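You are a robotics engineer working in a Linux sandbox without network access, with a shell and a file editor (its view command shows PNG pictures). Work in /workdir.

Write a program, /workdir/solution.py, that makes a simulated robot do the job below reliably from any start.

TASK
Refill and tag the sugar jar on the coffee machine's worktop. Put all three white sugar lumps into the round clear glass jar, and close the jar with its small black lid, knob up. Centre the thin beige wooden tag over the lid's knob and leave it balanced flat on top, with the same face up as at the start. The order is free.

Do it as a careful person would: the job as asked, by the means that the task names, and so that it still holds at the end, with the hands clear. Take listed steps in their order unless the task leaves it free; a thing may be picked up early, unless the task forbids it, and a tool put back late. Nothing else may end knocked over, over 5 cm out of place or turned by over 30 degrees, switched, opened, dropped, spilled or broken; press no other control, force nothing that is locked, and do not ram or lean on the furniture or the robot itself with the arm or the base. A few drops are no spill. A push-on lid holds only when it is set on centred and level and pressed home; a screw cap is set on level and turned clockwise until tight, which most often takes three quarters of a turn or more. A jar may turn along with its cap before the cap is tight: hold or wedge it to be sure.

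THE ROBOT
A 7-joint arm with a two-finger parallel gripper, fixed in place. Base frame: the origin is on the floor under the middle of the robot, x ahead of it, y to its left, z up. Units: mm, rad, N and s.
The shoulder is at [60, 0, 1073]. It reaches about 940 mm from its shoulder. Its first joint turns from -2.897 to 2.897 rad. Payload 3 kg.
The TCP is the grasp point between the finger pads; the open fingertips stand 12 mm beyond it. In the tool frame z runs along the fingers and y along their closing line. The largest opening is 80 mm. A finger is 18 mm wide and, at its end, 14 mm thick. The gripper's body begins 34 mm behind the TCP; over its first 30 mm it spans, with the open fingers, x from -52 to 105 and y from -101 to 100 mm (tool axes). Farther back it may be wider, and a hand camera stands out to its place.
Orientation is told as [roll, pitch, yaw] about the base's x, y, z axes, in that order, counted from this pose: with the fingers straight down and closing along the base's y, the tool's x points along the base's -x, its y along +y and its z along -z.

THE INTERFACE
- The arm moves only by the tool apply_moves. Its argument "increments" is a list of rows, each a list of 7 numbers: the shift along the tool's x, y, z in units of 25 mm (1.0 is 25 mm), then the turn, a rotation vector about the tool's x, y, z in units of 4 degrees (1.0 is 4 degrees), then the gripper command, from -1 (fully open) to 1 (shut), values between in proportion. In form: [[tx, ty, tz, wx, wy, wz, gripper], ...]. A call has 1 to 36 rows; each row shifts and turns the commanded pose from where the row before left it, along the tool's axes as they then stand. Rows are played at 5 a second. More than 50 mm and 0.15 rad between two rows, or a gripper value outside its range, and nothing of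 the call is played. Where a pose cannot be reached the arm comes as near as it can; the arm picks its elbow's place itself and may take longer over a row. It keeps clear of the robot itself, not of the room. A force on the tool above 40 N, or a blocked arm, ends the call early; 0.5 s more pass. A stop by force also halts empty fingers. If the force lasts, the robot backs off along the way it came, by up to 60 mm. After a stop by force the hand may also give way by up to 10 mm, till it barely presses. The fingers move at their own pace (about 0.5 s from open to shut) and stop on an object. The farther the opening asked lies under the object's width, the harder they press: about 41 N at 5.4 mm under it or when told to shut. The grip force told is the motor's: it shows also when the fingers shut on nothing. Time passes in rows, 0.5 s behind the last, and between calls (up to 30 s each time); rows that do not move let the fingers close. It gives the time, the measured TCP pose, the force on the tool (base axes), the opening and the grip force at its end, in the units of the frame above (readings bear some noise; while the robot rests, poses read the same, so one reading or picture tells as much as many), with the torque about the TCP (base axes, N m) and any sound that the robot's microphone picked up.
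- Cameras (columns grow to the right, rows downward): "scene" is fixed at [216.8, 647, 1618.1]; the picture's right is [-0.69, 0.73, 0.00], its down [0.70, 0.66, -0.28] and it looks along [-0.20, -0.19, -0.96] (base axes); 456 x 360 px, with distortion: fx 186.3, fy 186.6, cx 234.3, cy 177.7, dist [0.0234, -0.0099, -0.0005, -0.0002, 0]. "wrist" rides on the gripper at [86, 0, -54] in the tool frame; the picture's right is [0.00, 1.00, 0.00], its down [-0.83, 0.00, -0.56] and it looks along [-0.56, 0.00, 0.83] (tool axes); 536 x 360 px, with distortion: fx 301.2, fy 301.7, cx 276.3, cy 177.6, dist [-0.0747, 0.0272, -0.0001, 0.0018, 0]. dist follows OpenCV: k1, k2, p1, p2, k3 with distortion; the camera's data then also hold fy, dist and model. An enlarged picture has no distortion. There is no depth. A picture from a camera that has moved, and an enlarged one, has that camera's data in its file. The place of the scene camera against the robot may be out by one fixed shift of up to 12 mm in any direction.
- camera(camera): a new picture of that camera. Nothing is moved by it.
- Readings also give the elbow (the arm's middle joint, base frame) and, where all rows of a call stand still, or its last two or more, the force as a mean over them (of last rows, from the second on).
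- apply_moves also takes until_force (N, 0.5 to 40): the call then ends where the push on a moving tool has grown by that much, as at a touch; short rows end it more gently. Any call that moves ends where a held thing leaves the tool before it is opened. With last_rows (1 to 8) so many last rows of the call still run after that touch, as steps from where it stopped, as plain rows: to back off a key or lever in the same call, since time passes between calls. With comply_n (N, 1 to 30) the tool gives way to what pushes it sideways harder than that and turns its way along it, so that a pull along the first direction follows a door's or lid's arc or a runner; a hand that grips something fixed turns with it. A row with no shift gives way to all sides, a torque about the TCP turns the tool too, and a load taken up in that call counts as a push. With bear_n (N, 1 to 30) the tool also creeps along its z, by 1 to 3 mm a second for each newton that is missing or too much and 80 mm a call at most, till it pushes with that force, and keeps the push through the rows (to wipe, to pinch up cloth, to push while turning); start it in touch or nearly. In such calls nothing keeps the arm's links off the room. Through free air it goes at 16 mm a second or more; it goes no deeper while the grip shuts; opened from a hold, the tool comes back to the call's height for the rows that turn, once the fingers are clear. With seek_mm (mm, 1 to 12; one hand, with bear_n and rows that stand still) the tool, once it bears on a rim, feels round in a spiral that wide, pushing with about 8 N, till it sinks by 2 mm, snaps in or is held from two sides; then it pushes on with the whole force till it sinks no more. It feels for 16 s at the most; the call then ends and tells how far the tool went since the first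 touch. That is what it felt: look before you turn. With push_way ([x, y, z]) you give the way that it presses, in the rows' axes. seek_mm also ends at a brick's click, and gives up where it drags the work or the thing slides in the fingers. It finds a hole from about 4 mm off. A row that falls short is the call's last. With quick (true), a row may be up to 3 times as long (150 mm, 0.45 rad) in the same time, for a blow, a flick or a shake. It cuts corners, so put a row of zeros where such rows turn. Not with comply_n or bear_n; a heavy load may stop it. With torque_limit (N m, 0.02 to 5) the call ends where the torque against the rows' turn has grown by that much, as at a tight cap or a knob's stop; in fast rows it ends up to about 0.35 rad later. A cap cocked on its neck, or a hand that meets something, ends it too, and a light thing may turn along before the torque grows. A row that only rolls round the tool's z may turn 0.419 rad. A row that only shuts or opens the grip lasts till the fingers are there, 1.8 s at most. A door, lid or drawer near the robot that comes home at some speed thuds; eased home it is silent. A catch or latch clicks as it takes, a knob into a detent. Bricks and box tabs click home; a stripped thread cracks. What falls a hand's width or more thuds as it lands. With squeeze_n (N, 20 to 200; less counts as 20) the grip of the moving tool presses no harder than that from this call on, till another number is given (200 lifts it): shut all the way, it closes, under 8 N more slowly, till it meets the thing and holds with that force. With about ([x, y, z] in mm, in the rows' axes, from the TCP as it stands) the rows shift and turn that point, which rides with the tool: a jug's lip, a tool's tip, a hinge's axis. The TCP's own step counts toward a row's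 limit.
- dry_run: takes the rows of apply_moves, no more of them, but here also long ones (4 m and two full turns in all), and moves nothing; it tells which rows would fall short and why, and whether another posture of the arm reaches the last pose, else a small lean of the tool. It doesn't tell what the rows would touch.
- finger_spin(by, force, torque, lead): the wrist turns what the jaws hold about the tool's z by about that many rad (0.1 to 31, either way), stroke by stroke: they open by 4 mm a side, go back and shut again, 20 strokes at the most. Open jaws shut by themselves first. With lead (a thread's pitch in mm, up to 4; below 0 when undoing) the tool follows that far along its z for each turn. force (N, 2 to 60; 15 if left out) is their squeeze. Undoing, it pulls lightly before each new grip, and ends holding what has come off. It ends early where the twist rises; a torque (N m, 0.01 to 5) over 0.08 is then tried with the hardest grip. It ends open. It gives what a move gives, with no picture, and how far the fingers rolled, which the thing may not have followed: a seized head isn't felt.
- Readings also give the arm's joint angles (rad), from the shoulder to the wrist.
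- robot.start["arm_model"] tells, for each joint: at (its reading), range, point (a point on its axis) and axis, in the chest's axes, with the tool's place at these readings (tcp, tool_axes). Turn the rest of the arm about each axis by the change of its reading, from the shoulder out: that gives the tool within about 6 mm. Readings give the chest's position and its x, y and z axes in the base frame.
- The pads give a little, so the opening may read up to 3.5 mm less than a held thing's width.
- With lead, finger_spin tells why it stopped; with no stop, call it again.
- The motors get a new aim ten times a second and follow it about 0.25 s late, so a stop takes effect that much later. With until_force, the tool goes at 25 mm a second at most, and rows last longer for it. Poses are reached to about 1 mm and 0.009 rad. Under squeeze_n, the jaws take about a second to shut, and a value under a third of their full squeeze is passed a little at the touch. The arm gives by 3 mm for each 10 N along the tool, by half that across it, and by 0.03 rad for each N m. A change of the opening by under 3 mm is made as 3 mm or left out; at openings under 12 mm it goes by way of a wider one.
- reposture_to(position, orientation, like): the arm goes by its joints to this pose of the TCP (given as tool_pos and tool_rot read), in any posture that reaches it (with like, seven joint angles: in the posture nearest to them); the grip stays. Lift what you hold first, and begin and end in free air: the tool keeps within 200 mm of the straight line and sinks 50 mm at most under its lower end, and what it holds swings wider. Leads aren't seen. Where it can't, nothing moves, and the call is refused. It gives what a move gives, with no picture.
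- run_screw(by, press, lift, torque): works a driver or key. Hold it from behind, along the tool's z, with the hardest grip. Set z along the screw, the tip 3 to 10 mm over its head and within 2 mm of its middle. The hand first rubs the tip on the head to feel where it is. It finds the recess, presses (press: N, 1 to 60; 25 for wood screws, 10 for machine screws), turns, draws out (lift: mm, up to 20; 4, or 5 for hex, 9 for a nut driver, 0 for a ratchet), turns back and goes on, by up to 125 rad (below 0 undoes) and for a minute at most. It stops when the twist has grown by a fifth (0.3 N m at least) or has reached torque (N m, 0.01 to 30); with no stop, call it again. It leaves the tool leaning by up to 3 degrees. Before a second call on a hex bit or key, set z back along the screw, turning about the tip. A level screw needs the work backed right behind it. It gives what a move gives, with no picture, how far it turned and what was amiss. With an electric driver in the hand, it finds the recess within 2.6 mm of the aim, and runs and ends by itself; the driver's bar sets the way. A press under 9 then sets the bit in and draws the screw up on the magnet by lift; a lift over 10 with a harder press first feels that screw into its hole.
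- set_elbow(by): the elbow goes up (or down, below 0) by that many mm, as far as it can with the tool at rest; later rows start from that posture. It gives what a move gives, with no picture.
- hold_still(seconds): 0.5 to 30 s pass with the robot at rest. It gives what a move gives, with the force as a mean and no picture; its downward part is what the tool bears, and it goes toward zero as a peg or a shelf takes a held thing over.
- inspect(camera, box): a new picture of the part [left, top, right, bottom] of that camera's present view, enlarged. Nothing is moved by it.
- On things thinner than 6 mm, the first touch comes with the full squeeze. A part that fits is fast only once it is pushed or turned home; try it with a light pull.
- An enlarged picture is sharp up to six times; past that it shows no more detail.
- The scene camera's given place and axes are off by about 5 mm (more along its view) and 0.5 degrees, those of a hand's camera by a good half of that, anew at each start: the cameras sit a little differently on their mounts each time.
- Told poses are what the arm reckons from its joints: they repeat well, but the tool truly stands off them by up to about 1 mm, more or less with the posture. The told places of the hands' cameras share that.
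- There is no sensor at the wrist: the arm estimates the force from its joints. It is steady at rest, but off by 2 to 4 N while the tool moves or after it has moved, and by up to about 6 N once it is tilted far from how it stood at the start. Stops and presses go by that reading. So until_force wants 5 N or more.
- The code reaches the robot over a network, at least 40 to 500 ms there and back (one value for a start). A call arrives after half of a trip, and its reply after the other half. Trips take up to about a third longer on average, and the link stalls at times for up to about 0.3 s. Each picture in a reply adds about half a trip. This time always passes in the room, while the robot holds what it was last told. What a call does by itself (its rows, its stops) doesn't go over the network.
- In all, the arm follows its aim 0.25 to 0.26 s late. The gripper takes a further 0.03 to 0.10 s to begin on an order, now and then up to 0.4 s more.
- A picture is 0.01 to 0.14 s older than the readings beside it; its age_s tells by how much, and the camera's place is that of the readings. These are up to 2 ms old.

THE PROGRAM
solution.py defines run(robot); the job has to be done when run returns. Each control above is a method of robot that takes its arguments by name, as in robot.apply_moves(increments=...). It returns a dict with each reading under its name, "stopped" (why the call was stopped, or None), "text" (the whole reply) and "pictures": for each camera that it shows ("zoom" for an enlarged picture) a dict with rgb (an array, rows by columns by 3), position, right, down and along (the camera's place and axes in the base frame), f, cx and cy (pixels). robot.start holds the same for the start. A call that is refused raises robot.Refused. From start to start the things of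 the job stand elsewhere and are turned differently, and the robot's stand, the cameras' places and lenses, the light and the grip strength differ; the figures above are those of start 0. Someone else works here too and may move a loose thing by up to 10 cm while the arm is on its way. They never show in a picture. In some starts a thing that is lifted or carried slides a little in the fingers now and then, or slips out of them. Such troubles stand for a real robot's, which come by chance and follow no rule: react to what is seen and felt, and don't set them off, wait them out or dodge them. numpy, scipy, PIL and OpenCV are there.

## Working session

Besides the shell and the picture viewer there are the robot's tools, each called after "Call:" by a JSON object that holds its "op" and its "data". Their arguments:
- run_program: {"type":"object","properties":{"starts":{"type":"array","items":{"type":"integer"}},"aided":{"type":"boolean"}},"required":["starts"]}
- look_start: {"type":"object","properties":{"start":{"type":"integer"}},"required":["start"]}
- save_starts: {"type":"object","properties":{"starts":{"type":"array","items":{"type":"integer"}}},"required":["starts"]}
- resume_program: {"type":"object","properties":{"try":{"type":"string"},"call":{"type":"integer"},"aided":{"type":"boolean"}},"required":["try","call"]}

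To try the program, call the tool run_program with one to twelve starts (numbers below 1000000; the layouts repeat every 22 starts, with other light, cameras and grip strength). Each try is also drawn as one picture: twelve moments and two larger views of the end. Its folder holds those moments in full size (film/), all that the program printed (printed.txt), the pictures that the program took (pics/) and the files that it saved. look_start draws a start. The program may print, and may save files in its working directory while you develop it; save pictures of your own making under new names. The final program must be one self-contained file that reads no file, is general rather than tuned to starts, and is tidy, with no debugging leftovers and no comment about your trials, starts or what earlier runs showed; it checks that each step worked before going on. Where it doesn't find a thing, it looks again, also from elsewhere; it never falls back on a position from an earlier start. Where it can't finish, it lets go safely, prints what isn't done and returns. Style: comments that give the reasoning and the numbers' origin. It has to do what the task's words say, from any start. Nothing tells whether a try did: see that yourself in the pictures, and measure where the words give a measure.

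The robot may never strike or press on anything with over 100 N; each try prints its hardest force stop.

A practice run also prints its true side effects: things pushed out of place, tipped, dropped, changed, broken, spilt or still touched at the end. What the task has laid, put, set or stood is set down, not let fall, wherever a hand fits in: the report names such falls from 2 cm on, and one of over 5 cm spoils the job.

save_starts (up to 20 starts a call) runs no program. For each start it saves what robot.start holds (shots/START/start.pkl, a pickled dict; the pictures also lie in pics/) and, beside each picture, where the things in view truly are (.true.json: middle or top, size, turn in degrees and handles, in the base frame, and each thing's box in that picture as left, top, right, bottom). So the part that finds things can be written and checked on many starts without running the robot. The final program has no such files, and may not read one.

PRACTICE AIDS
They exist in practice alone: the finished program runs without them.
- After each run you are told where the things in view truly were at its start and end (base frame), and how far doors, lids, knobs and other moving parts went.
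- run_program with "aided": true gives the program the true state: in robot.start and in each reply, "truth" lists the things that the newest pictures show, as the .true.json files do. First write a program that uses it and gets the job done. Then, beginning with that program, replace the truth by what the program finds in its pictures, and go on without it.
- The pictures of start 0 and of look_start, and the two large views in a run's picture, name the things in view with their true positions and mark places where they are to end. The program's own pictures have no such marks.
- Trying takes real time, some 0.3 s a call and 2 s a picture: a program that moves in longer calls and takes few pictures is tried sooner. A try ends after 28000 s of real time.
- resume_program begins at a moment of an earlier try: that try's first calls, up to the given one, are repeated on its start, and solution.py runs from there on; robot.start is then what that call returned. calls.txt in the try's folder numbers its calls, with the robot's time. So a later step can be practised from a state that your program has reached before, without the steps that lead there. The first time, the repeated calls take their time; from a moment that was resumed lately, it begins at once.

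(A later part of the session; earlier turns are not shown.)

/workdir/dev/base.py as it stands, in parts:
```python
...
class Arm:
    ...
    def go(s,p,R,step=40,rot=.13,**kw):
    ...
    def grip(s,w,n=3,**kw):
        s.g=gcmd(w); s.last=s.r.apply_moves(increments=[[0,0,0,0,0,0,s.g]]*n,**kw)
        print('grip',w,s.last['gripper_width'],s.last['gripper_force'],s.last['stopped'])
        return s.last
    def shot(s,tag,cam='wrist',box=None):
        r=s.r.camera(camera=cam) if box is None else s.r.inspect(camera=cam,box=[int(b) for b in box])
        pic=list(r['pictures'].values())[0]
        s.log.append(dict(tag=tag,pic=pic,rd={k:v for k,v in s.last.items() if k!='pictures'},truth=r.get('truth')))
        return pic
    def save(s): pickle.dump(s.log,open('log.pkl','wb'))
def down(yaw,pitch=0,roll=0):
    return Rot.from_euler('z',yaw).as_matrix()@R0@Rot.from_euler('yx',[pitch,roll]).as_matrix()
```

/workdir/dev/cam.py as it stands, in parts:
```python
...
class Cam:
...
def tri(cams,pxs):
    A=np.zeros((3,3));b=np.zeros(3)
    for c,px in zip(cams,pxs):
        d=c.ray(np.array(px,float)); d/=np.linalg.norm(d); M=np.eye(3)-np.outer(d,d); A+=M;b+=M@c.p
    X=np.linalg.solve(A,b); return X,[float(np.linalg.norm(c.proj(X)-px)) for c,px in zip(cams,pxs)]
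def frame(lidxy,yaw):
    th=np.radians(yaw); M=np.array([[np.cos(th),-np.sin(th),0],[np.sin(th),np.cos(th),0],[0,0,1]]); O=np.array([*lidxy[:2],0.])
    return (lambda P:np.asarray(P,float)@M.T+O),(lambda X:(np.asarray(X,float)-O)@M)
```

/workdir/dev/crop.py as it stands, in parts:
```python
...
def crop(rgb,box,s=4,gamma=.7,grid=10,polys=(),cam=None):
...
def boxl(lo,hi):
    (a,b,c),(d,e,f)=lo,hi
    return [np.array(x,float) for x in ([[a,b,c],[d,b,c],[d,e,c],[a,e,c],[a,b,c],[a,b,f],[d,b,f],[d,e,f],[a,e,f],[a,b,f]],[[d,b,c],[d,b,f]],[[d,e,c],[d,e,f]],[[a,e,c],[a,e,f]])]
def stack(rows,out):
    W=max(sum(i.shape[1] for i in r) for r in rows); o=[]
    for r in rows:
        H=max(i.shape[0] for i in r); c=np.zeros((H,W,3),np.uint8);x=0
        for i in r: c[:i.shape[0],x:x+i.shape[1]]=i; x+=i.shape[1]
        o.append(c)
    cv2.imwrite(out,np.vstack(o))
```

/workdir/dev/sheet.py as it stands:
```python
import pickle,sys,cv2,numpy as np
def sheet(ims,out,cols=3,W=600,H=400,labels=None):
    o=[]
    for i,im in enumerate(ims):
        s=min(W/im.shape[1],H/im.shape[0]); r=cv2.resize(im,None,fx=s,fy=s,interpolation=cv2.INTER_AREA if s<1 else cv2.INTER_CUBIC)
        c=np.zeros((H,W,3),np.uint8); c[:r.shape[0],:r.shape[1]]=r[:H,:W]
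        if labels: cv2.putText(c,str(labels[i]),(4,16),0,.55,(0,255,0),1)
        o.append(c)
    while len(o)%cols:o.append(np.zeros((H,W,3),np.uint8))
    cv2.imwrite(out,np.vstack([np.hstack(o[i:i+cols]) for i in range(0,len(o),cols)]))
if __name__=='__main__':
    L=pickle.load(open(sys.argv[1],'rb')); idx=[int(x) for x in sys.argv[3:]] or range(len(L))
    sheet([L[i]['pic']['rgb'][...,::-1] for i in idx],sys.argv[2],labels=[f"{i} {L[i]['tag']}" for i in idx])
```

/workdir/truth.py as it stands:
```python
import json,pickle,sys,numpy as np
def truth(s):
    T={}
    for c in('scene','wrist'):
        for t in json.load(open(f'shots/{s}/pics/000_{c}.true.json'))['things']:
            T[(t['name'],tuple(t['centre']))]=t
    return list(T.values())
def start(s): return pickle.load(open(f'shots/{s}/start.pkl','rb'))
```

View /workdir/pics/a.png

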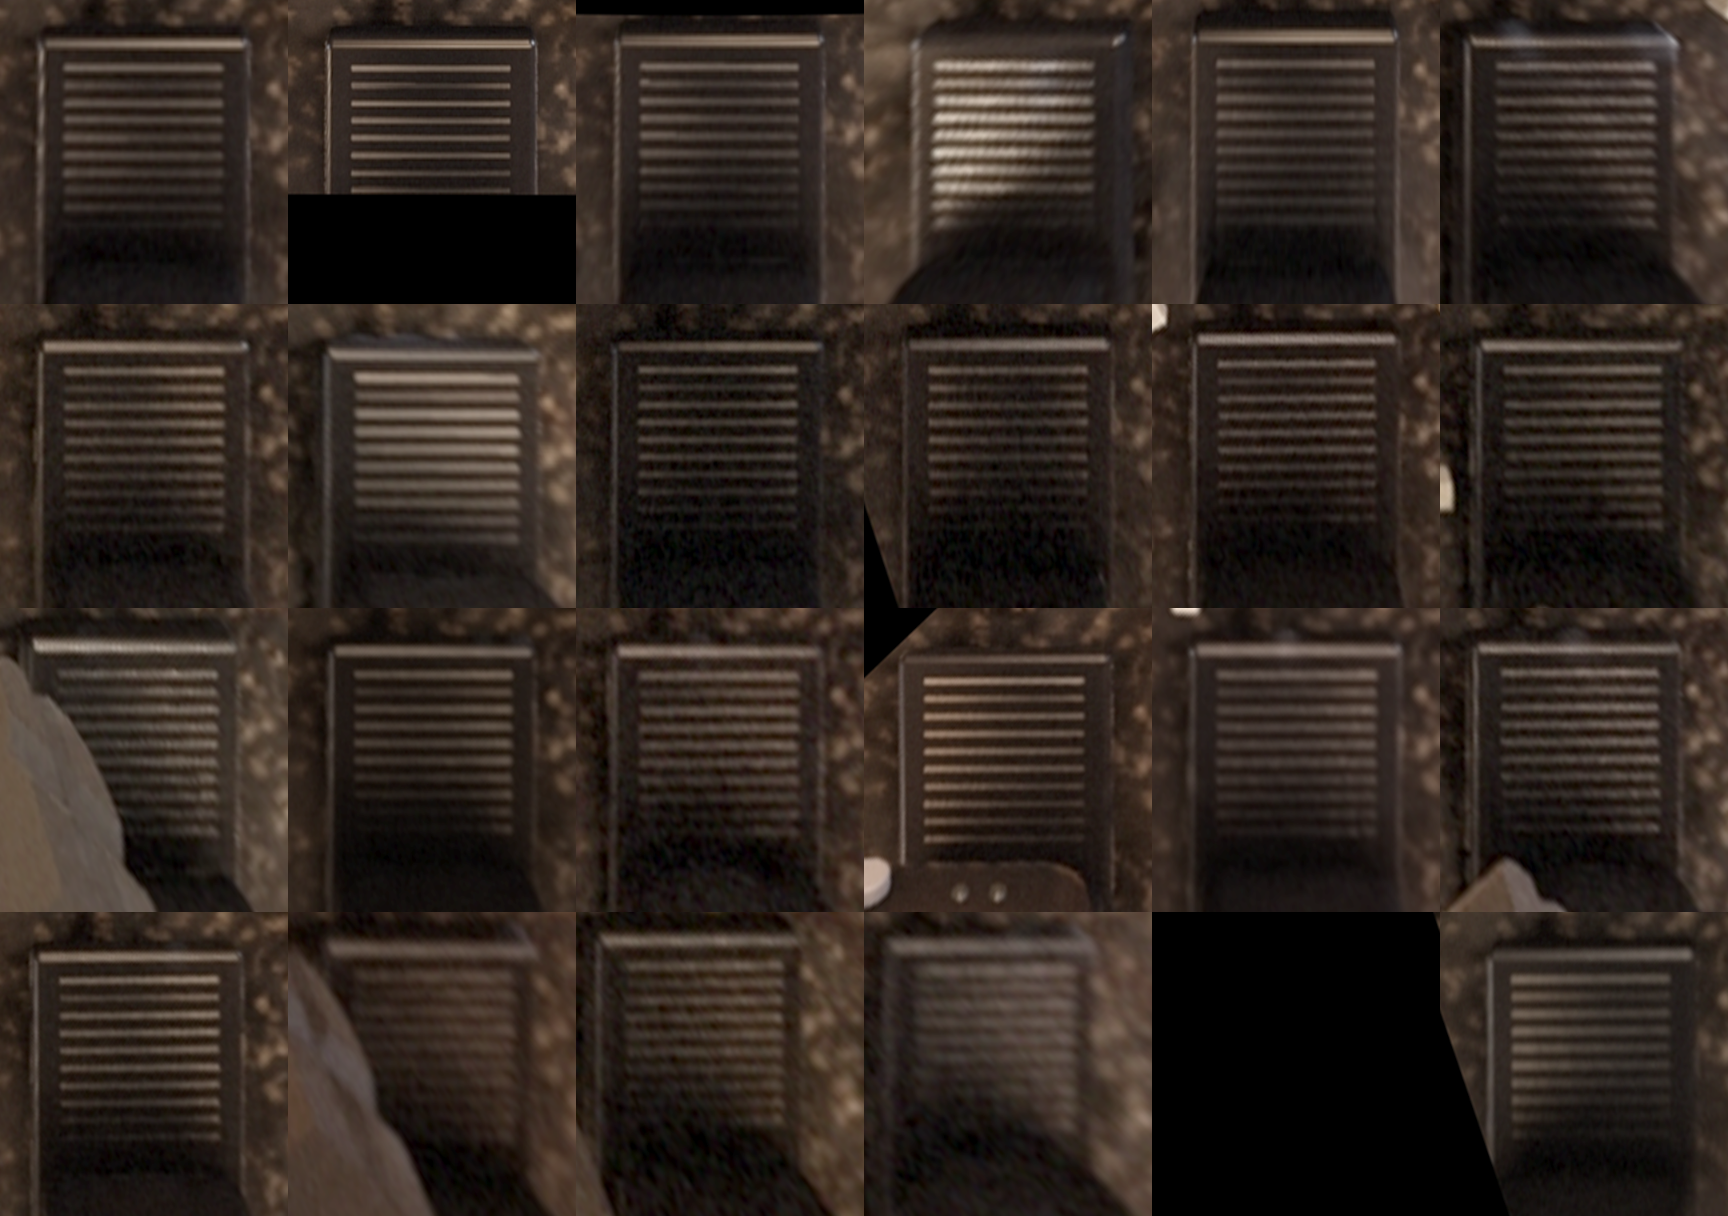

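```bash
cd /workdir; mkdir -p src; cat > src/a_head.py <<'E'
"""Put three sugar lumps into the glass jar, close it, and balance the wooden tag on the knob.

Everything is found with the hand camera. The brewer's drip grille tells where the brewer and the
furniture round it stand; the worktop's speckle calibrates the camera's mount and gives the
worktop's height. Every move is played through on a model of the whole arm before it is made, and
every thing is measured again just before it is taken or put down, since it may have been moved or
may have slid in the fingers.

Units are mm, rad and N. A pose is [x, y, z, yaw, pitch, roll] in the base frame: yaw turns the
downward tool about the vertical, then pitch and roll lean it about its own y and x.
"""
import itertools

import cv2
import numpy as np
from scipy.optimize import least_squares

# The things' measured sizes.
LUMP = np.array([16.0, 16.0, 12.0])
TAG = np.array([85.0, 48.0, 4.0])
JAR_H = 95.0
JAR_R = 50.0
RIM_R = 32.8            # middle of the bright rim bead ...
RIM_H = 93.0            # ... and its height
LID_R = 37.0
LID_H = 36.0            # from the plug's underside to the knob's top
PLUG_H = 6.0            # the plug sinks into the jar's mouth by its whole height
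KNOB_R = 9.0
COASTER_R = 55.0
COASTER_H = 8.0

TIP = 12.0              # the fingertips stand this far beyond the TCP
USUAL_TOP = 915.0       # standard kitchen height: only the first guess for the measurement
UP = np.array([0.0, 0.0, 1.0])


class Trouble(Exception):
    """A step can't be done."""


E
cat > src/b_geom.py <<'E'
# ---------------------------------------------------------------------------------- geometry

def turn(vector):
    return cv2.Rodrigues(np.asarray(vector, float))[0]


def turn_vector(matrix):
    skew = np.array([matrix[2, 1] - matrix[1, 2], matrix[0, 2] - matrix[2, 0],
                     matrix[1, 0] - matrix[0, 1]]) / 2
    sine = np.linalg.norm(skew)
    return skew if sine < 1e-9 else skew / sine * np.arctan2(sine, (np.trace(matrix) - 1) / 2)


FINGERS_DOWN = np.diag([-1.0, 1.0, -1.0])


def axes_of(pose):
    """The tool's axes, as columns."""
    return turn(UP * pose[3]) @ FINGERS_DOWN @ turn([0, pose[4], 0]) @ turn([pose[5], 0, 0])


def pose_of(reading):
    roll, pitch, yaw = reading["tool_rot"]
    m = turn(UP * yaw) @ turn([0, pitch, 0]) @ turn([roll, 0, 0])
    # FINGERS_DOWN flips x and z, so the roll changes its sign on the way into the tool's axes.
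    return np.array([*reading["tool_pos"], np.arctan2(m[1, 0], m[0, 0]), pitch, -roll])


def wrap(angle, period=2 * np.pi):
    return (angle + period / 2) % period - period / 2


def shifted(pose, shift):
    return pose + np.r_[shift, 0, 0, 0]


def steps(start, end, mm, rad):
    """Poses from start (left out) to end, at most mm and rad apart."""
    change = end - start
    count = max(np.linalg.norm(change[:3]) / mm, np.abs(change[3:]).sum() / rad, 1)
    return np.linspace(start, end, int(np.ceil(count)) + 1)[1:]


def circle(radius, height, count=48):
    angle = np.arange(count) * 2 * np.pi / count
    return np.column_stack([radius * np.cos(angle), radius * np.sin(angle), np.full(count, height)])


def box_distance(points, middle, half):
    """Signed distance to upright boxes whose sides follow the axes."""
    over = np.abs(points - middle) - half
    return np.linalg.norm(np.maximum(over, 0), axis=-1) + np.minimum(over.max(-1), 0)


def box_skin(x, y, z, spacing):
    """Points on the surface of the box with these ranges."""
    lines = [np.linspace(a, b, int(np.ceil(abs(b - a) / spacing)) + 1) for a, b in (x, y, z)]
    grid = np.stack(np.meshgrid(*lines, indexing="ij"), -1)
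    skin = np.ones(grid.shape[:3], bool)
    skin[1:-1, 1:-1, 1:-1] = False
    return grid[skin]


class Thing:
    """A loose thing: the middle of its underside, its turn about the vertical and its tilt."""

    def __init__(self, kind, foot, yaw=0.0, tilt=(0.0, 0.0), score=0.0):
        self.kind = kind
        self.foot = np.array(foot, float)
        self.yaw = yaw
        self.tilt = np.array(tilt, float)
        self.score = score

    @property
    def axes(self):
        return turn([*self.tilt, 0]) @ turn(UP * self.yaw)

    def apart(self, other):
        return np.linalg.norm((self.foot - other.foot)[:2])

    def distance(self, points):
        """Signed distance of the points from the thing."""
        local = (points - self.foot) @ self.axes
        if self.kind in ("lump", "tag"):
            size = LUMP if self.kind == "lump" else TAG
            return box_distance(local, UP * size[2] / 2, size / 2)
        radius, height = np.hypot(local[..., 0], local[..., 1]), local[..., 2]

        def drum(r, top):
            side, end = radius - r, np.abs(height - top / 2) - top / 2
            return (np.hypot(np.maximum(side, 0), np.maximum(end, 0))
                    + np.minimum(np.maximum(side, end), 0))

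        if self.kind == "coaster":
            return drum(COASTER_R, COASTER_H)
        if self.kind == "lid":
            return np.minimum(drum(LID_R, 15), drum(KNOB_R, LID_H))
        # The jar's shoulder slopes in by 30 degrees from 70 mm up.
        return np.maximum(drum(JAR_R, JAR_H), 0.866 * (radius - JAR_R) + 0.5 * (height - 72))


class Room:
    """The fixed furniture, as measured from the middle of the drip tray's front edge:
    u runs to the right, v toward the wall and h up from the worktop."""

    WORKTOP = ((-290, 345), (-190, 430))
    TRAY = ((-68, 68), (-2, 320), (0, 23))
    BREWER = [((-62, 62), (138, 320), (0, 257)),        # column and tank
              ((-67, 67), (6, 250), (175, 257)),        # head, with the brew button
              ((-14, 14), (38, 78), (150, 175)),        # spout
              ((66, 88), (84, 116), (188, 220)),        # cup size dial
              ((-50, 50), (-10, 150), (257, 292))]      # pod lid and its handle
    AROUND = [((-300, 345), (90, 430), (465, 1400)),    # wall cupboard
              ((-60, 110), (50, 90), (480, 540)),       # its knobs
              ((190, 350), (160, 370), (0, 372)),       # water pitcher
              ((345, 1100), (-270, 430), (-915, 14)),   # range
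              ((345, 1100), (-80, 430), (640, 1400)),   # its hood
              ((-420, 1100), (400, 600), (-915, 1400))]  # wall and door frame

    def __init__(self, origin, yaw):
        self.origin = np.array(origin, float)
        self.yaw = yaw
        self.axes = turn(UP * yaw)

    @property
    def top(self):
        return self.origin[2]

    @property
    def facing(self):
        """The tool's yaw at which the hand camera looks toward the wall."""
        return self.yaw + np.pi / 2

    def at(self, u, v, h):
        return self.origin + self.axes @ [u, v, h]

    def local(self, points):
        return (points - self.origin) @ self.axes

    def inset(self, points):
        """How far inside the worktop's edges the points lie."""
        local = self.local(points)
        (left, right), (front, back) = self.WORKTOP
        u, v = local[..., 0], local[..., 1]
        return np.minimum(np.minimum(u - left, right - u), np.minimum(v - front, back - v))

    def distance(self, points, boxes):
        boxes = np.array(boxes, float)
        return box_distance(self.local(points)[..., None, :], boxes.mean(2),
                            (boxes[..., 1] - boxes[..., 0]) / 2).min(-1)


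E
cat > src/c_plan.py <<'E'
# ---------------------------------------------------------------------------- the arm's model

# The hand's outline in the tool frame, measured in pictures of it.
HAND = np.vstack([
    box_skin((-21, 21), (-101, 100), (-34, -56), 14),       # body, thinner toward the fingers
    box_skin((-28, 28), (-101, 100), (-70, -112), 22),
    box_skin((-52, -30), (-16, 16), (-43, -82), 14),        # block on the side
    box_skin((72, 106), (-15, 15), (-46, -84), 19),         # camera ...
    np.linspace([35, 0, -96], [70, 0, -78], 3),             # ... and its stalk
    box_skin((-37, 37), (-91, -45), (-116, -156), 25),      # guiding grip on the wrist
    box_skin((-6, 6), (50, 106), (-90, -131), 28)])         # cable
# One finger, with y counted from its pad: 15 mm thick at the pad, 26 mm from 23 mm farther back.
FINGER = np.vstack([box_skin((-9, 9), (0, 15), (TIP, -6), 6),
                    box_skin((-10, 10), (14, 21), (-14, -15), 7),
                    box_skin((-10, 10), (14, 26), (-23, -34), 12)])


def fingers(opening):
    one = FINGER + [0, opening / 2, 0]
    return np.vstack([one, one * [1, -1, 1]])


class Chain:
    """The arm's joints. The arm follows a line with the least joint motion, and so does this."""

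    def __init__(self, start):
        model, chest = start["arm_model"], np.array(start["chest position"])
        self.home = np.array(model["at"])
        self.limits = np.array(model["range"])
        self.points = np.array(model["point"]) + chest
        self.lines = np.array(model["axis"])
        self.tcp = np.array(model["tcp"]) + chest
        self.tool_axes = np.array(model["tool_axes"]).T

    def frames(self, joints):
        """The TCP, the tool's axes, and each joint's place and axis."""
        rotation, shift, points, lines = np.eye(3), np.zeros(3), [], []
        for point, line, angle in zip(self.points, self.lines, joints - self.home):
            points.append(rotation @ point + shift)
            lines.append(rotation @ line)
            step = turn(lines[-1] * angle)
            rotation, shift = step @ rotation, step @ (shift - points[-1]) + points[-1]
        return (rotation @ self.tcp + shift, rotation @ self.tool_axes,
                np.array(points), np.array(lines))

    def follow(self, joints, poses):
        """The joint angles at each pose in turn, or None if the arm can't follow them."""
        track = []
        for pose in poses:
            axes = axes_of(pose)
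            for _ in range(6):
                tcp, now, points, lines = self.frames(joints)
                miss = np.r_[(pose[:3] - tcp) / 1000, turn_vector(axes @ now.T)]
                if np.linalg.norm(miss) < 0.002:
                    break
                slope = np.vstack([np.cross(lines, tcp - points).T / 1000, lines.T])
                joints = joints + slope.T @ np.linalg.solve(slope @ slope.T + 1e-4 * np.eye(6), miss)
            else:
                return None
            # 0.1 rad is left to each limit. Under 0.6 rad the elbow is all but stretched.
            spare = np.minimum(joints - self.limits[:, 0], self.limits[:, 1] - joints)
            if spare.min() < 0.1 or joints[3] < 0.6:
                return None
            track.append(joints)
        return track

    def balls(self, joints, pose):
        """Spheres that cover wrist and forearm (fitted to pictures): middles and radii."""
        tcp, axes, points, lines = self.frames(joints)
        wrist, forearm, across, back = points[5], lines[4], lines[5], -axes[:, 2]
        balls = [(tcp + back * d, 47) for d in (150, 178, 207, 245)]
        balls += [((tcp + back * 207 + wrist) / 2, 52), (points[3], 80)]
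        balls += [(wrist - forearm * d + across * s, r) for d, s, r in (
            (0, -12, 54), (0, 35, 54), (0, 80, 57), (60, 85, 48), (120, 75, 45), (170, 40, 56),
            (220, 0, 64), (280, 0, 64))]
        return (np.array([b for b, _ in balls]) + pose[:3] - tcp, np.array([r for _, r in balls]))


class Planner:
    """Plays moves through on the model and tells how near they come to anything."""

    ROOMY = 20.0    # kept free on the way, where start and goal allow it

    def __init__(self, chain, room, things, opening, load=None):
        self.chain, self.room, self.things = chain, room, things
        self.fingers = fingers(opening)
        self.outline = np.vstack([HAND, self.fingers] + ([] if load is None else [load]))
        self.boxes = [Room.TRAY] + Room.BREWER + Room.AROUND

    def hand_gap(self, pose):
        points = self.outline @ axes_of(pose).T + pose[:3]
        gaps = [self.room.distance(points, self.boxes).min(),
                points[:len(HAND), 2].min() - self.room.top]
        gaps += [thing.distance(points).min() for thing in self.things
                 if np.linalg.norm(thing.foot - pose[:3]) < 300]
        return min(gaps)

    def arm_gap(self, joints, pose):
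        middles, radii = self.chain.balls(joints, pose)
        gaps = [self.room.distance(middles, self.boxes), middles[:, 2] - self.room.top]
        gaps += [thing.distance(middles) for thing in self.things]
        # The links' places are known less well than the hand's, by about 4 mm.
        return (np.min(gaps, axis=0) - radii).min() - 4

    def play(self, joints, poses):
        """The gap at each pose, and the last joint angles; None if the arm can't follow."""
        track = self.chain.follow(joints, poses)
        if track is None:
            return None
        gaps = [min(self.hand_gap(p), self.arm_gap(q, p)) for q, p in zip(track, poses)]
        return np.array(gaps), track[-1]

    def routes(self, start, goal):
        """Corner lists from start to goal, the shortest first. Both ends are left and reached
        along the fingers; the detours lead upright through the free air before the brewer."""
        found = []
        ends = []
        for pose in (start, goal):
            local = self.room.local(pose[:3])
            options = [[]]
            for height in (140, 200):
                rise = max(height - local[2], 0)
                lifted = shifted(pose, -axes_of(pose)[:, 2] * rise)
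                if rise > 10:
                    options.append([lifted])
                for v in (-110, -180):
                    if local[1] > v + 10:
                        front = lifted.copy()
                        front[:3] += self.room.axes[:, 1] * (v - self.room.local(lifted[:3])[1])
                        front[4:] = 0
                        options += [[lifted, front], [front]] if rise > 10 else [[front]]
            ends.append(options)
        for out, back in itertools.product(*ends):
            corners = [start] + out + back[::-1] + [goal]
            length = np.linalg.norm(np.diff(corners, axis=0)[:, :3], axis=1).sum()
            found.append((length + 40 * len(corners), corners))
        return [corners for _, corners in sorted(found, key=lambda f: f[0])]

    def route(self, joints, start, goal):
        """The first clear route, as (corners, joint angles at the goal), or None."""
        # The last joint takes up the change of yaw, less the arm's swing about the shoulder.
        shoulder = self.chain.points[0]
        swing = wrap(np.arctan2(*(goal[:3] - shoulder)[1::-1])
                     - np.arctan2(*(start[:3] - shoulder)[1::-1]))
        low, high = self.chain.limits[6]
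        spin = wrap(goal[3] - start[3])
        spins = [s for s in (spin, spin - 2 * np.pi * np.sign(spin))
                 if low - 0.6 < joints[6] + swing - s < high + 0.6]
        gap_start, gap_goal = self.hand_gap(start), self.hand_gap(goal)
        for spin in spins:
            end = np.r_[goal[:3], start[3] + spin, goal[4:]]
            unreachable = 0
            for corners in self.routes(start, end):
                poses = np.vstack([steps(a, b, 20, 0.15) for a, b in zip(corners, corners[1:])])
                # Near either end the gap need only grow from what it is there.
                gone = np.linalg.norm(poses[:, :3] - start[:3], axis=1)
                left = np.linalg.norm(poses[:, :3] - end[:3], axis=1)
                wanted = np.minimum(np.minimum(gap_start - 2 + gone / 10, gap_goal - 2 + left / 10),
                                    self.ROOMY)
                height = poses[:, 2] - self.room.top - TIP
                if ((height < np.minimum(gone, left).clip(max=100) / 4).any()
                        or any(self.hand_gap(p) < w for p, w in zip(poses, wanted))):
                    continue
                track = self.chain.follow(joints, poses)
                if track is None:
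                    unreachable += 1
                    if unreachable == 4:
                        break
                    continue
                first = self.arm_gap(joints, start)
                wanted = np.minimum(np.minimum(first - 2 + gone / 10, 3 + left / 10), self.ROOMY)
                if all(self.arm_gap(q, p) >= w for q, p, w in zip(track, poses, wanted)):
                    return corners[1:], track[-1]
        return None


E
cat > dev/feas.py <<'E'
import sys,time; sys.path.insert(0,'dev'); sys.path.insert(0,'.')
from truth import *
exec(open('src/a_head.py').read()+open('src/b_geom.py').read()+open('src/c_plan.py').read())
def world(s):
    T={}
    for k in (s%22,s%22+22):
        try:
            for t in truth(k): T[(t['name'],round(t['centre'][0]/8),round(t['centre'][1]/8))]=t
        except FileNotFoundError: pass
    T=list(T.values()); lid=[t for t in T if t['name']=='sugar jar lid'][0]; y=np.radians(lid['yaw'])
    room=Room(np.r_[lid['centre'][:2],915]+turn(UP*y)@[-260,0,0],y); th=[Thing('coaster',[*lid['centre'][:2],915])]
    for t in T:
        k={'sugar lump':'lump','sugar lump jar':'jar','wooden jar tag':'tag','sugar jar lid':'lid'}.get(t['name'])
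        if k:
            n=Thing(k,[*t['centre'][:2],t['foot_top_z'][0]],np.radians(t['yaw']))
            if not any(o.kind==k and o.apart(n)<4 for o in th): th.append(n)
    return room,th
if __name__=='__main__':
  for s in range(22):
    room,th=world(s); st=start(s); ch=Chain(st); p0=pose_of(st)
    hub=np.r_[room.at(0,-200,250),room.facing,0,0]; q=ch.follow(ch.home,steps(p0,hub,20,.15))[-1]
    for l in th:
        if l.kind not in('lump','tag'):continue
        P=Planner(ch,room,[t for t in th if t is not l],30 if l.kind=='lump' else 62); C=[]; t0=time.time()
        for k,d,pi,ro in itertools.product(range(4) if l.kind=='lump' else (0,2),(0,-.2,.2,-.4,.4) if l.kind=='lump' else [0],np.radians([0,10,-10,20,-20,30,-30,40,-40]),np.radians([0,7,-7,14,-14] if l.kind=='lump' else [0])):
            pose=np.r_[l.foot,l.yaw+k*np.pi/2+d,pi,ro]; A=axes_of(pose)
            pose[:3]+=UP*4-A[:,2]*10; pose[2]+=max(0,room.top+1-((P.fingers@A.T)[:,2].min()+pose[2]))
            C.append((abs(pi)+2*abs(ro)+1.5*abs(d),pose))
        C.sort(key=lambda c:c[0]); best=None
        for c,pose in C:
            g=P.hand_gap(pose)
            if g<(-12 if best is None else best[0]):continue
            for sp in (0,1,-1):
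                e=pose.copy(); e[3]=hub[3]+wrap(e[3]-hub[3])+sp*2*np.pi
                tr=ch.follow(q,steps(hub,e,60,.4))
                if tr is not None: break
            if tr is None: continue
            ga=P.arm_gap(tr[-1],pose)
            if best is None or min(g,ga)>best[0]: best=(min(g,ga),round(c,2),round(g),round(ga),np.round(np.degrees([wrap(pose[3]-room.facing),pose[4],pose[5]])))
            if best[0]>8:break
        if best is None or best[1]>0 or best[0]<8: print(s,l.kind,np.round(room.local(l.foot)[:2]),best and best[1:],round(time.time()-t0,1))
E
python3 dev/feas.py
```

```text
0 lump [114. -13.] (np.float64(0.17), 19, 23, array([ 20., -10.,   0.])) 0.2
1 lump [-273.  -33.] (np.float64(0.17), 13, 66, array([-122.,  -10.,    0.])) 0.1
2 lump [ -5. -53.] (np.float64(0.17), 23, 36, array([ -9., -10.,   0.])) 0.1
2 lump [150. 113.] (np.float64(1.19), 7, 39, array([160.,  40.,  14.])) 3.1
4 lump [112.  13.] (np.float64(0.17), 12, 12, array([ 33., -10.,   0.])) 0.1
4 lump [-109.   11.] (np.float64(0.17), 11, 13, array([84., 10.,  0.])) 0.1
4 tag [ 242. -103.] (np.float64(0.7), 8, 77, array([107.,  40.,   0.])) 0.0
5 lump [-94.  -8.] (np.float64(0.35), 8, 24, array([153.,  20.,   0.])) 0.2
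6 lump [-90. 104.] (np.float64(1.26), -19, -17, array([113.,  10.,  14.])) 1.4
7 lump [115. -13.] (np.float64(0.17), 30, 28, array([ 41., -10.,   0.])) 0.1
7 lump [ 31. -66.] (np.float64(0.17), 16, 36, array([ 49., -10.,   0.])) 0.1
7 lump [-94. -71.] (np.float64(0.52), 12, 68, array([-118.,   30.,    0.])) 0.3
8 lump [188. 103.] (np.float64(0.89), 14, 10, array([-12., -20.,   7.])) 0.8
10 lump [-222.   49.] (np.float64(0.17), 37, 31, array([-143.,   10.,    0.])) 0.3
10 lump [-54. -74.] (np.float64(0.42), 10, 39, array([106.,  10.,   7.])) 0.2
11 lump [-127.   71.] (np.float64(0.35), 38, 31, array([89., 20.,  0.])) 0.4
12 lump [-118.   47.] (np.float64(0.35), 22, 14, array([-58., -20.,   0.])) 0.4
13 lump [-192.   95.] (np.float64(0.17), 37, 25, array([168.,  10.,   0.])) 0.2
13 lump [168.  92.] (np.float64(0.89), 9, 14, array([178.,  20.,  -7.])) 1.0
14 lump [-154. -138.] (np.float64(0.59), 12, 78, array([ 54., -20.,  -7.])) 0.2
15 lump [-70. -26.] (np.float64(0.94), 10, 39, array([-176.,   40.,    7.])) 0.5
18 lump [ 130. -157.] (np.float64(0.3), 10, 103, array([70.,  0.,  0.])) 0.1
19 lump [-21. -69.] (np.float64(0.17), 21, 18, array([-78., -10.,   0.])) 0.1
20 lump [-89. -57.] (np.float64(0.17), 14, 36, array([107.,  10.,   0.])) 0.1
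21 lump [113.  83.] (np.float64(0.89), 10, 17, array([ 43., -20.,   7.])) 0.9
```

```bash
cd /workdir; cat > dev/room2.py <<'E'
import sys; sys.path.insert(0,'dev'); sys.path.insert(0,'.')
from cam import *; from crop import *; from truth import *
def dense(P): return np.concatenate([np.linspace(a,b,8) for a,b in zip(P[:-1],P[1:])])
B=boxl([-545,105,1390],[85,430,1900])+[circle([13,287],72,915),circle([13,287],72,1150),circle([13,287],66,1285)]+boxl([10,175,980],[70,230,1150])+boxl([-290,70,1405],[-180,105,1445])
L=pickle.load(open('runs/004_start0/log.pkl','rb')); corr=np.load('dev/corr004.npy'); W,Wi=frame([608,311],-45)
f=lambda i,box,s:crop(L[i]['pic']['rgb'],box,s,polys=[W(dense(b)) for b in B],cam=Cam(L[i]['pic'],corr),gamma=.6)
ims=[f(3,[90,80,230,300],2.5),f(4,[30,120,190,360],2.5),f(9,[210,230,340,360],4),f(0,[100,240,220,360],4)]
L=pickle.load(open('runs/005_start8/log.pkl','rb')); W,Wi=frame([502,347],-45)
ims.append(crop(L[5]['pic']['rgb'],[0,0,456,360],1.5,polys=[W(dense(b)) for b in B],cam=Cam(L[5]['pic']),grid=20))
for s,box in [(1,[0,0,280,200]),(14,[0,0,330,200]),(10,[0,0,200,200])]:
    lid=[t for t in truth(s) if t['name']=='sugar jar lid'][0]; W,Wi=frame(lid['centre'],lid['yaw']); p=start(s)['pictures']['scene']
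    ims.append(crop(p['rgb'],box,1.6,polys=[W(dense(b)) for b in B],cam=Cam(p),gamma=.8,grid=20))
stack([ims[:4],ims[4:]],'pics/a.png')
E
python3 dev/room2.py
```

```text
(no output)
```

View /workdir/pics/a.png

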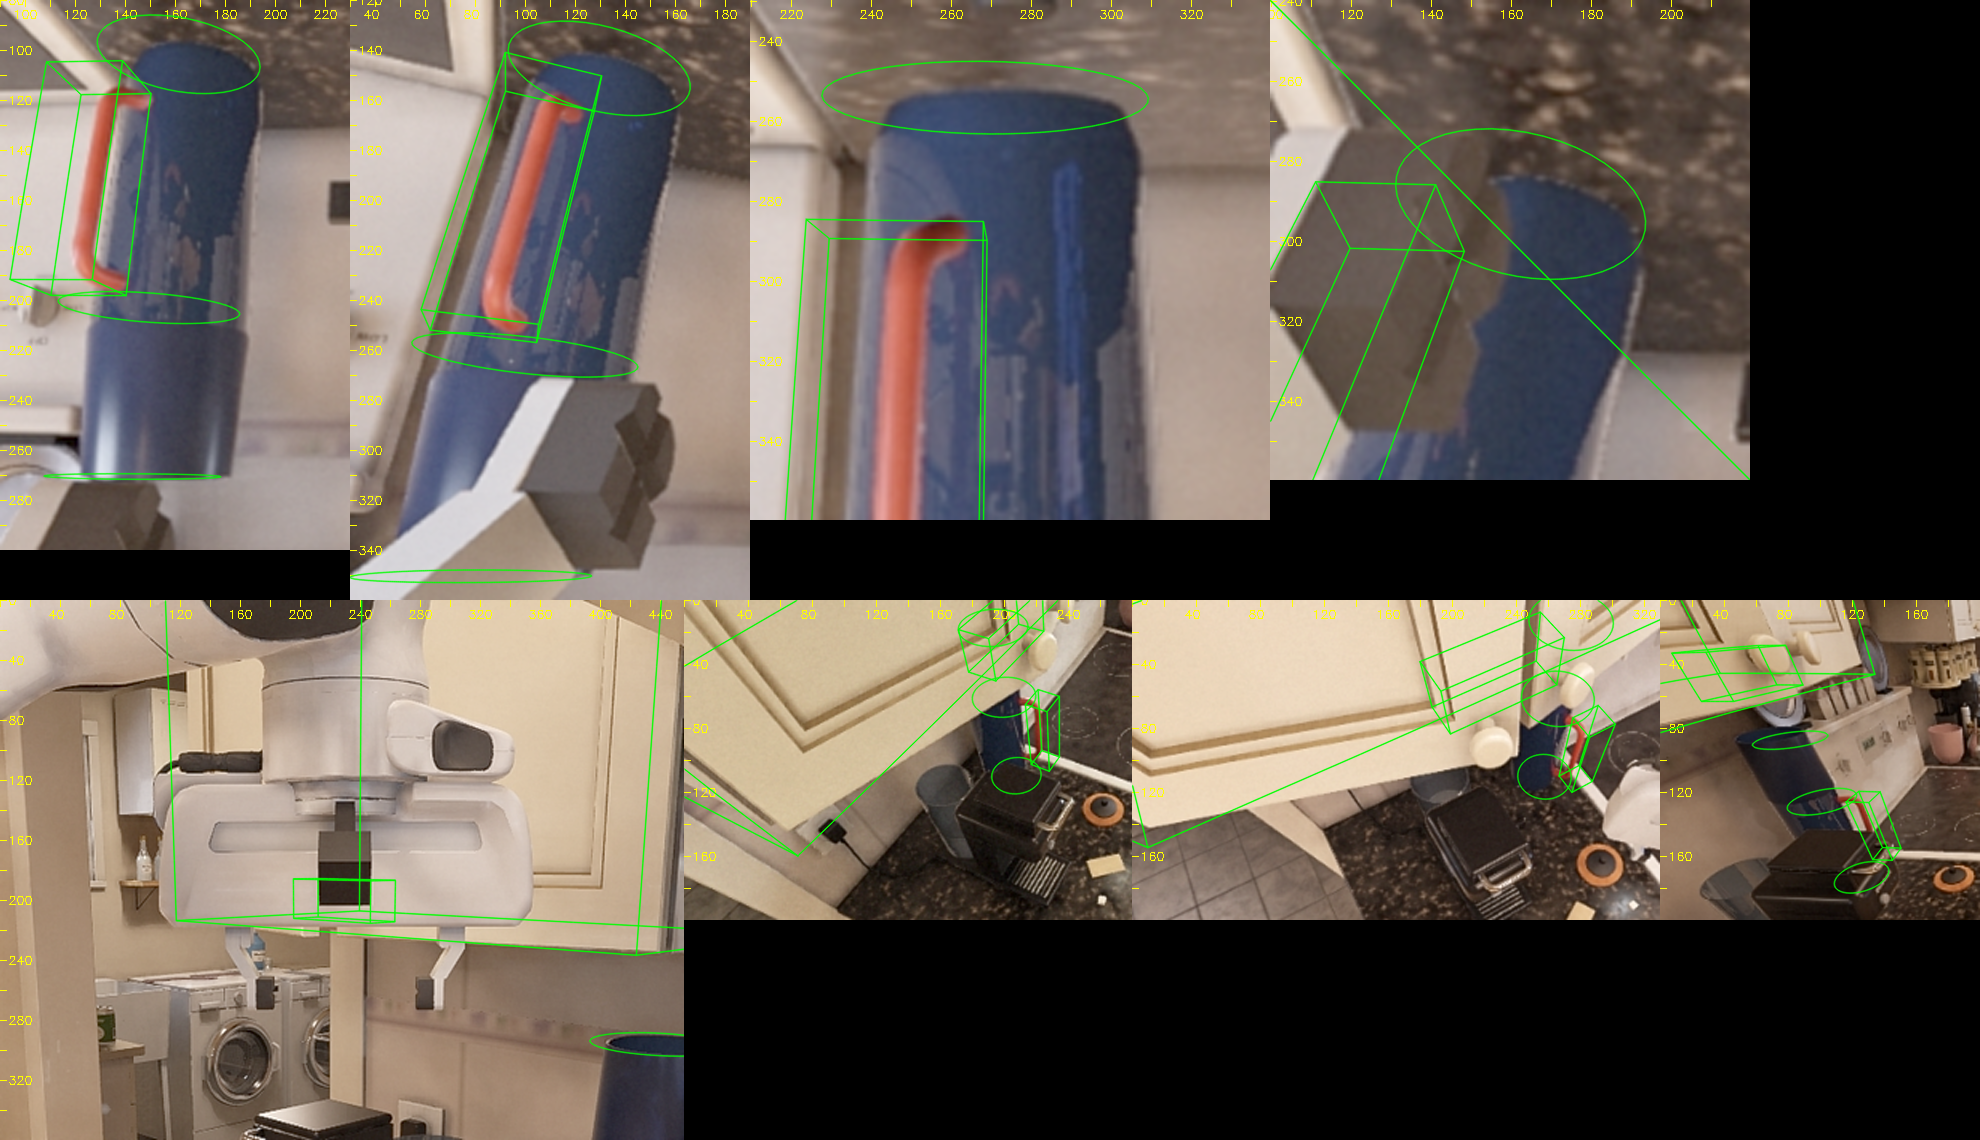

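```bash
cd /workdir; python3 - <<'E'
import sys; sys.path.insert(0,'dev')
from cam import *; from truth import *
def cam(s):
    lid=[t for t in truth(s) if t['name']=='sugar jar lid'][0]; W,Wi=frame(lid['centre'],lid['yaw']); c=Cam(start(s)['pictures']['scene'])
    o=Wi(c.p); c.R=np.column_stack([Wi(c.p+c.R[:,k])-o for k in range(3)]); c.p=o+[260,0,-915]; return c
for n,obs in dict(knobL={14:(226,92.5),1:(224,32.5),10:(69,32),8:(223,129.5),3:(300,109)},knobR={14:(278,50),10:(99,39.5),8:(239.5,129.5),3:(317,100)},
   doorL_outer={1:(57,143),3:(183,146),8:(206,136)},doorL_inner={14:(243,109),8:(231,138)},doorR_outer={8:(317,141),18:(330,116),6:(221,147)}).items():
    X,r=tri([cam(s) for s in obs],[np.array(p,float) for p in obs.values()]); print(n,np.round(X),np.round(r,1))
E
```

```text
knobL [ -9.  23. 518.] [8.2 1.  9.1 2.1 0.5]
knobR [ 81.  38. 513.] [4.1 0.8 0.4 2.2]
doorL_outer [-273.  144.  469.] [3.1 0.7 0.7]
doorL_inner [ 22.  32. 468.] [10.9  3.6]
doorR_outer [352. 149. 473.] [2.4 1.7 2.1]
```

```bash
cd /workdir; cat > dev/ex4.py <<'E'
def run(robot):
    a=Arm(robot)
    def things(): return robot.camera(camera='scene')['truth']
    T=things()
    g=lambda n:[t for t in T if t['name']==n]
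    lid=g('sugar jar lid')[0]; jar=g('sugar lump jar')[0]
    th=np.radians(lid['yaw']); U=np.array([np.cos(th),np.sin(th),0]);V=np.array([-np.sin(th),np.cos(th),0]);O=np.array(lid['centre'][:2]+[0.])
    P=lambda u,v,z:O+(u-260)*U+v*V+[0,0,z]
    Y=th+np.pi/2
    at=lambda t,z:np.array(t['centre'][:2]+[z])
    def show(): print([(t['name'],t['centre'],t['yaw'],t['tilt']) for t in things() if 'size' in t and 'sugar' in t['name']])
    def settle(tag):
        for k in range(2):
            p0,R0_=pose(a.last); pic=a.shot(tag); a.last=robot.hold_still(seconds=.5); p,R=pose(a.last)
            print('settle',tag,np.round(p-p0,2),np.round(Rot.from_matrix(R@R0_.T).as_rotvec(),4),'cam',np.round(R.T@(pic['position']-p),2),np.round(R.T@pic['along'],4),np.round(R.T@pic['right'],4))
    a.go(P(0,-230,1280),down(Y)); settle('v1')
    a.go(P(170,-170,1215),down(Y+.7)); settle('v2')
    a.go(P(-170,-190,1215),down(Y-.7)); settle('v3')
    a.go(P(-100,-220,1300),down(Y,-1.2)); settle('c1')
    a.go(P(200,-220,1300),down(Y+.3,-1.2)); settle('c2')
    a.go(P(0,-220,1150),down(Y))
    lump=min(g('sugar lump'),key=lambda t:t['centre'][1])
    near=lambda y,per:Y+(y-Y+per/2)%per-per/2
    R=down(near(np.radians(lump['yaw']),np.pi/2))
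    a.grip(30); a.go(at(lump,1000),R); a.go(at(lump,931),R,step=15); a.grip(0,6,squeeze_n=20); a.go(at(lump,1050),R); R=down(Y)
    a.go(at(jar,1050),R); a.go(at(jar,1001),R,step=15); a.grip(21); a.go(at(jar,1050),R)
    a.go(at(jar,1050)+86*V,R); a.shot('in1')
    a.go(at(jar,1050)+60*V,down(Y,.4)); a.shot('in2');
    a.go(at(jar,1060),R); a.grip(80); a.go(at(jar,1030),R); a.shot('j0')
    r=a.go(at(jar,1005),R,step=2,until_force=5); p,_=pose(r); a.go(p+[0,0,3],R); a.grip(0,8,squeeze_n=200); a.shot('j1'); show()
    p,_=pose(a.last); a.go(p+[0,0,12],R,step=6); print(robot.hold_still(seconds=1)['text']); show()
    a.go(p+[0,0,12]+30*U-30*V,R,step=15); a.shot('j2'); show()
    r=a.go(p+[0,0,-8]+30*U-30*V,R,step=2,until_force=6); a.grip(80); show(); a.go(p+[0,0,60]+30*U-30*V,R); a.shot('j3'); show()
    a.save()
E
cat dev/base.py dev/ex4.py > solution.py
```

```text
(no output)
```

Call:
{"op": "run_program", "data": {"starts": [10], "aided": true}}

```text
start 10: the program ran to its end; ended at 78 s after 61 calls; force stops 0; side effects: sugar lump on the floor; sugar lump jar broken; picture: runs/007_start10/film.png
truly, at the start (base frame, mm): sugar lump middle [373.0, 758.0, 921.0], turned 82.0 degrees; sugar lump jar middle [303.0, 622.0, 962.0], turned 174.0 degrees; sugar lump middle [405.0, 552.0, 921.0], turned -29.0 degrees; sugar lump middle [437.0, 450.0, 921.0], turned 68.0 degrees; sugar jar lid middle [679.0, 382.0, 941.0], turned -45.0 degrees; wooden jar tag middle [540.0, 316.0, 917.0], turned 125.0 degrees
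truly, at the end (base frame, mm): sugar lump middle [373.0, 758.0, 921.0], turned 82.0 degrees; sugar lump jar middle [85309.0, -73701.0, -60045.0], turned -81.0 degrees; sugar lump middle [405.0, 552.0, 921.0], turned -29.0 degrees; brewer pod lid middle [546.0, 616.0, 1190.0], turned to -0.0 degrees (shut 0.0, open 85.0); pod coffee brewer middle [608.0, 679.0, 1043.0], turned -45.0 degrees; brewer water tank middle [677.0, 748.0, 1033.0], turned -45.0 degrees
truly, parts that move: brew button slides from 0 (shut) to 3 (open) mm: -0 at the start, -0 to -0 on the way, -0 at the end; brewer pod lid turns from 0 (shut) to 85 (open) degrees: -0 at the start, -0 to -0 on the way, -0 at the end; brewer cup size dial turns from 0 (shut) to 90 (open) degrees: 0 at the start, 0 to 0 on the way, 0 at the end
[('sugar lump', [373.0, 758.0, 921.0], 82.0, 0), ('sugar lump jar', [280.0, 647.0, 963.0], -176.0, 1), ('sugar lump', [405.0, 552.0, 921.0], -29.0, 0), ('sugar lump', [265.0, 659.0, 928.0], 36.0, 1), ('sugar jar lid', [679.0, 382.0, 941.0], -45.0, 0)]
STOP time_s: 67.1
tool_pos: [302.6, 622.6, 1027.4]
tool_rot: [0.005, -0.002, 0.787]
ft_force: [-0.5, -0.8, -0.2]
ft_torque: [0.15, 0.05, 0.04]
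gripper_width: 0.0
gripper_force: 22.5
joint angles: [1.674, 0.461, -0.567, 1.628, 0.272, 1.129, 0.25]
elbow: [82.9, 206.1, 1324.9]
joints allow a turn about the tool's z of: [2.094, -4.014]
chest position: [-0.2, 0.1, 1073.0]
chest axes: [[1.0, 0.0, 0.0], [0.0, 1.0, 0.0], [0.0, 0.0, 1.0]]
stopped in row 2: the held thing left the tool; the commanded pose is now the measured one
go [ 303.5  622.3 1029.3] err [-0.9  0.3 -1.9] [0.0049 0.0021 0.0016] F [-0.5, -0.8, -0.2] q [1.674, 0.461, -0.567, 1.628, 0.272, 1.129, 0.25] []
time_s: 68.8
tool_pos: [302.7, 622.7, 1027.4]
tool_rot: [0.005, -0.002, 0.787]
ft_force: [-0.6, -0.8, -0.1]
mean force: [-0.5, -0.76, -0.17]
ft_torque: [0.15, 0.02, 0.02]
gripper_width: 0.0
gripper_force: 22.6
joint angles: [1.674, 0.461, -0.567, 1.628, 0.272, 1.129, 0.248]
elbow: [82.9, 206.1, 1324.9]
chest position: [-0.2, 0.1, 1073.0]
chest axes: [[1.0, 0.0, 0.0], [0.0, 1.0, 0.0], [0.0, 0.0, 1.0]]
heard: crash, thud
[('sugar lump', [373.0, 758.0, 921.0], 82.0, 0), ('sugar lump jar', [85309.0, -73701.0, -60045.0], -81.0, 161), ('sugar lump', [405.0, 552.0, 921.0], -29.0, 0), ('sugar lump', [-112.0, 1061.0, 6.0], -165.0, 0)]
go [ 303.5  579.9 1029.3] err [-0.3 -0.6 -0.2] [0.0007 0.0035 0.0016] F [1.0, -1.2, -0.3] q [1.702, 0.326, -0.588, 1.806, 0.208, 1.07, 0.251] []
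[('sugar lump', [373.0, 758.0, 921.0], 82.0, 0), ('sugar lump jar', [85309.0, -73701.0, -60045.0], -81.0, 161), ('sugar lump', [405.0, 552.0, 921.0], -29.0, 0)]
go [ 303.5  579.9 1009.3] err [1.  0.8 0. ] [-0.0028  0.0028  0.0016] F [1.2, -0.9, 0.0] q [1.689, 0.354, -0.574, 1.82, 0.222, 1.033, 0.243] []
grip 80 80.0 0.0 None
[('sugar lump', [373.0, 758.0, 921.0], 82.0, 0), ('sugar lump jar', [85309.0, -73701.0, -60045.0], -81.0, 161), ('sugar lump', [405.0, 552.0, 921.0], -29.0, 0)]
go [ 303.5  579.9 1077.3] err [-0.6  0.   0.4] [-0.0014  0.0014 -0.0074] F [-0.1, -0.9, -0.5] q [1.688, 0.281, -0.574, 1.733, 0.164, 1.178, 0.29] []
[('sugar lump', [373.0, 758.0, 921.0], 82.0, 0), ('sugar lump jar', [85309.0, -73701.0, -60045.0], -81.0, 161), ('sugar lump', [405.0, 552.0, 921.0], -29.0, 0)]
```

```bash
cd /workdir; grep -E "^(settle|grip |stopped|go.*10[0-2][0-9]\.)" runs/007_start10/printed.txt | cut -c1-200; python3 -c "
import pickle;print([(i,l['tag']) for i,l in enumerate(pickle.load(open('runs/007_start10/log.pkl','rb')))])"; python3 dev/sheet.py runs/007_start10/log.pkl pics/a.png 0 2 4 6 8 10 11 12 13
```

```text
settle v1 [-0.2 -0.4 -0.2] [ 0.    -0.    -0.003] cam [ 86.55  -0.57 -54.3 ] [-0.5617  0.0027  0.8274] [ 0.0014  1.     -0.0024]
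settle v1 [0.1 0.  0. ] [0. 0. 0.] cam [ 86.69  -0.57 -54.3 ] [-0.5617  0.0024  0.8274] [ 1.0000e-03  1.0001e+00 -2.3000e-03]
settle v2 [-0.3  0.1 -0.5] [-0.0032 -0.0017 -0.005 ] cam [ 87.32  -0.51 -54.39] [-0.5633  0.0027  0.8263] [ 0.0012  1.     -0.0025]
settle v2 [ 0.2 -0.2  0.1] [0. 0. 0.] cam [ 8.696e+01  2.000e-02 -5.439e+01] [-0.5633  0.0019  0.8263] [ 4.000e-04  9.999e-01 -2.100e-03]
settle v3 [ 0.1 -0.2  0.2] [0.0038 0.0023 0.002 ] cam [ 86.52  -0.71 -54.43] [-5.611e-01  5.000e-04  8.278e-01] [ 7.e-04  1.e+00 -2.e-04]
settle v3 [ 0.   0.  -0.1] [0. 0. 0.] cam [ 86.53  -0.81 -54.53] [-0.5607  0.0013  0.8281] [ 1.1000e-03  1.0001e+00 -8.0000e-04]
settle c1 [0.  0.2 0.4] [-0.0002  0.0012 -0.0011] cam [ 86.42  -0.83 -54.39] [-5.625e-01  5.000e-04  8.268e-01] [-6.0000e-04  1.0001e+00 -1.0000e-03]
settle c1 [0. 0. 0.] [0. 0. 0.] cam [ 86.32  -0.68 -54.42] [-5.620e-01  1.000e-04  8.271e-01] [-1.e-03  1.e+00 -8.e-04]
settle c2 [-0.1  0.2 -0.1] [-0.0002 -0.0003 -0.0039] cam [ 86.    -0.4  -54.84] [-0.5628  0.0012  0.8266] [-0.0011  1.     -0.0022]
settle c2 [0. 0. 0.] [0. 0. 0.] cam [ 85.98  -0.27 -54.8 ] [-5.630e-01  6.000e-04  8.265e-01] [-0.0015  1.     -0.0017]
grip 30 29.9 0.0 None
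go [ 437.  450. 1000.] err [ 0.9 -0.7  0.4] [-0.0037 -0.0039  0.0002] F [-1.0, -0.6, 0.1] q [1.59, 0.257, -0.756, 2.009, 0.208, 0.953, -0.457] []
grip 0 15.4 20.4 None
go [ 303.  622. 1001.] err [ 0.3 -0.5  0.7] [0.0035 0.0035 0.0006] F [0.4, -0.5, 1.5] q [1.742, 0.51, -0.651, 1.656, 0.346, 1.091, 0.206] []
grip 21 21.4 0.0 None
grip 80 80.0 0.0 None
stopped in row 11: the force on the tool changed by as much as was asked; the commanded pose now lies on the row's line, as far along as the tool got
go [ 303.  622. 1005.] err [-0.1  0.3  6.8] [-0.0071 -0.0028 -0.0054] F [2.0, -1.3, 1.0] q [1.677, 0.482, -0.572, 1.637, 0.278, 1.11, 0.251] []
go [ 302.9  622.3 1014.8] err [-0.1  0.2  0.6] [-0.0007  0.0049  0.0036] F [1.2, -0.6, 0.5] q [1.674, 0.476, -0.567, 1.637, 0.283, 1.114, 0.239] []
grip 0 5.4 42.1 None
stopped in row 2: the held thing left the tool; the commanded pose is now the measured one
go [ 303.5  622.3 1029.3] err [-0.9  0.3 -1.9] [0.0049 0.0021 0.0016] F [-0.5, -0.8, -0.2] q [1.674, 0.461, -0.567, 1.628, 0.272, 1.129, 0.25] []
go [ 303.5  579.9 1029.3] err [-0.3 -0.6 -0.2] [0.0007 0.0035 0.0016] F [1.0, -1.2, -0.3] q [1.702, 0.326, -0.588, 1.806, 0.208, 1.07, 0.251] []
go [ 303.5  579.9 1009.3] err [1.  0.8 0. ] [-0.0028  0.0028  0.0016] F [1.2, -0.9, 0.0] q [1.689, 0.354, -0.574, 1.82, 0.222, 1.033, 0.243] []
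grip 80 80.0 0.0 None
[(0, 'v1'), (1, 'v1'), (2, 'v2'), (3, 'v2'), (4, 'v3'), (5, 'v3'), (6, 'c1'), (7, 'c1'), (8, 'c2'), (9, 'c2'), (10, 'in1'), (11, 'in2'), (12, 'j0'), (13, 'j1'), (14, 'j2'), (15, 'j3')]
```

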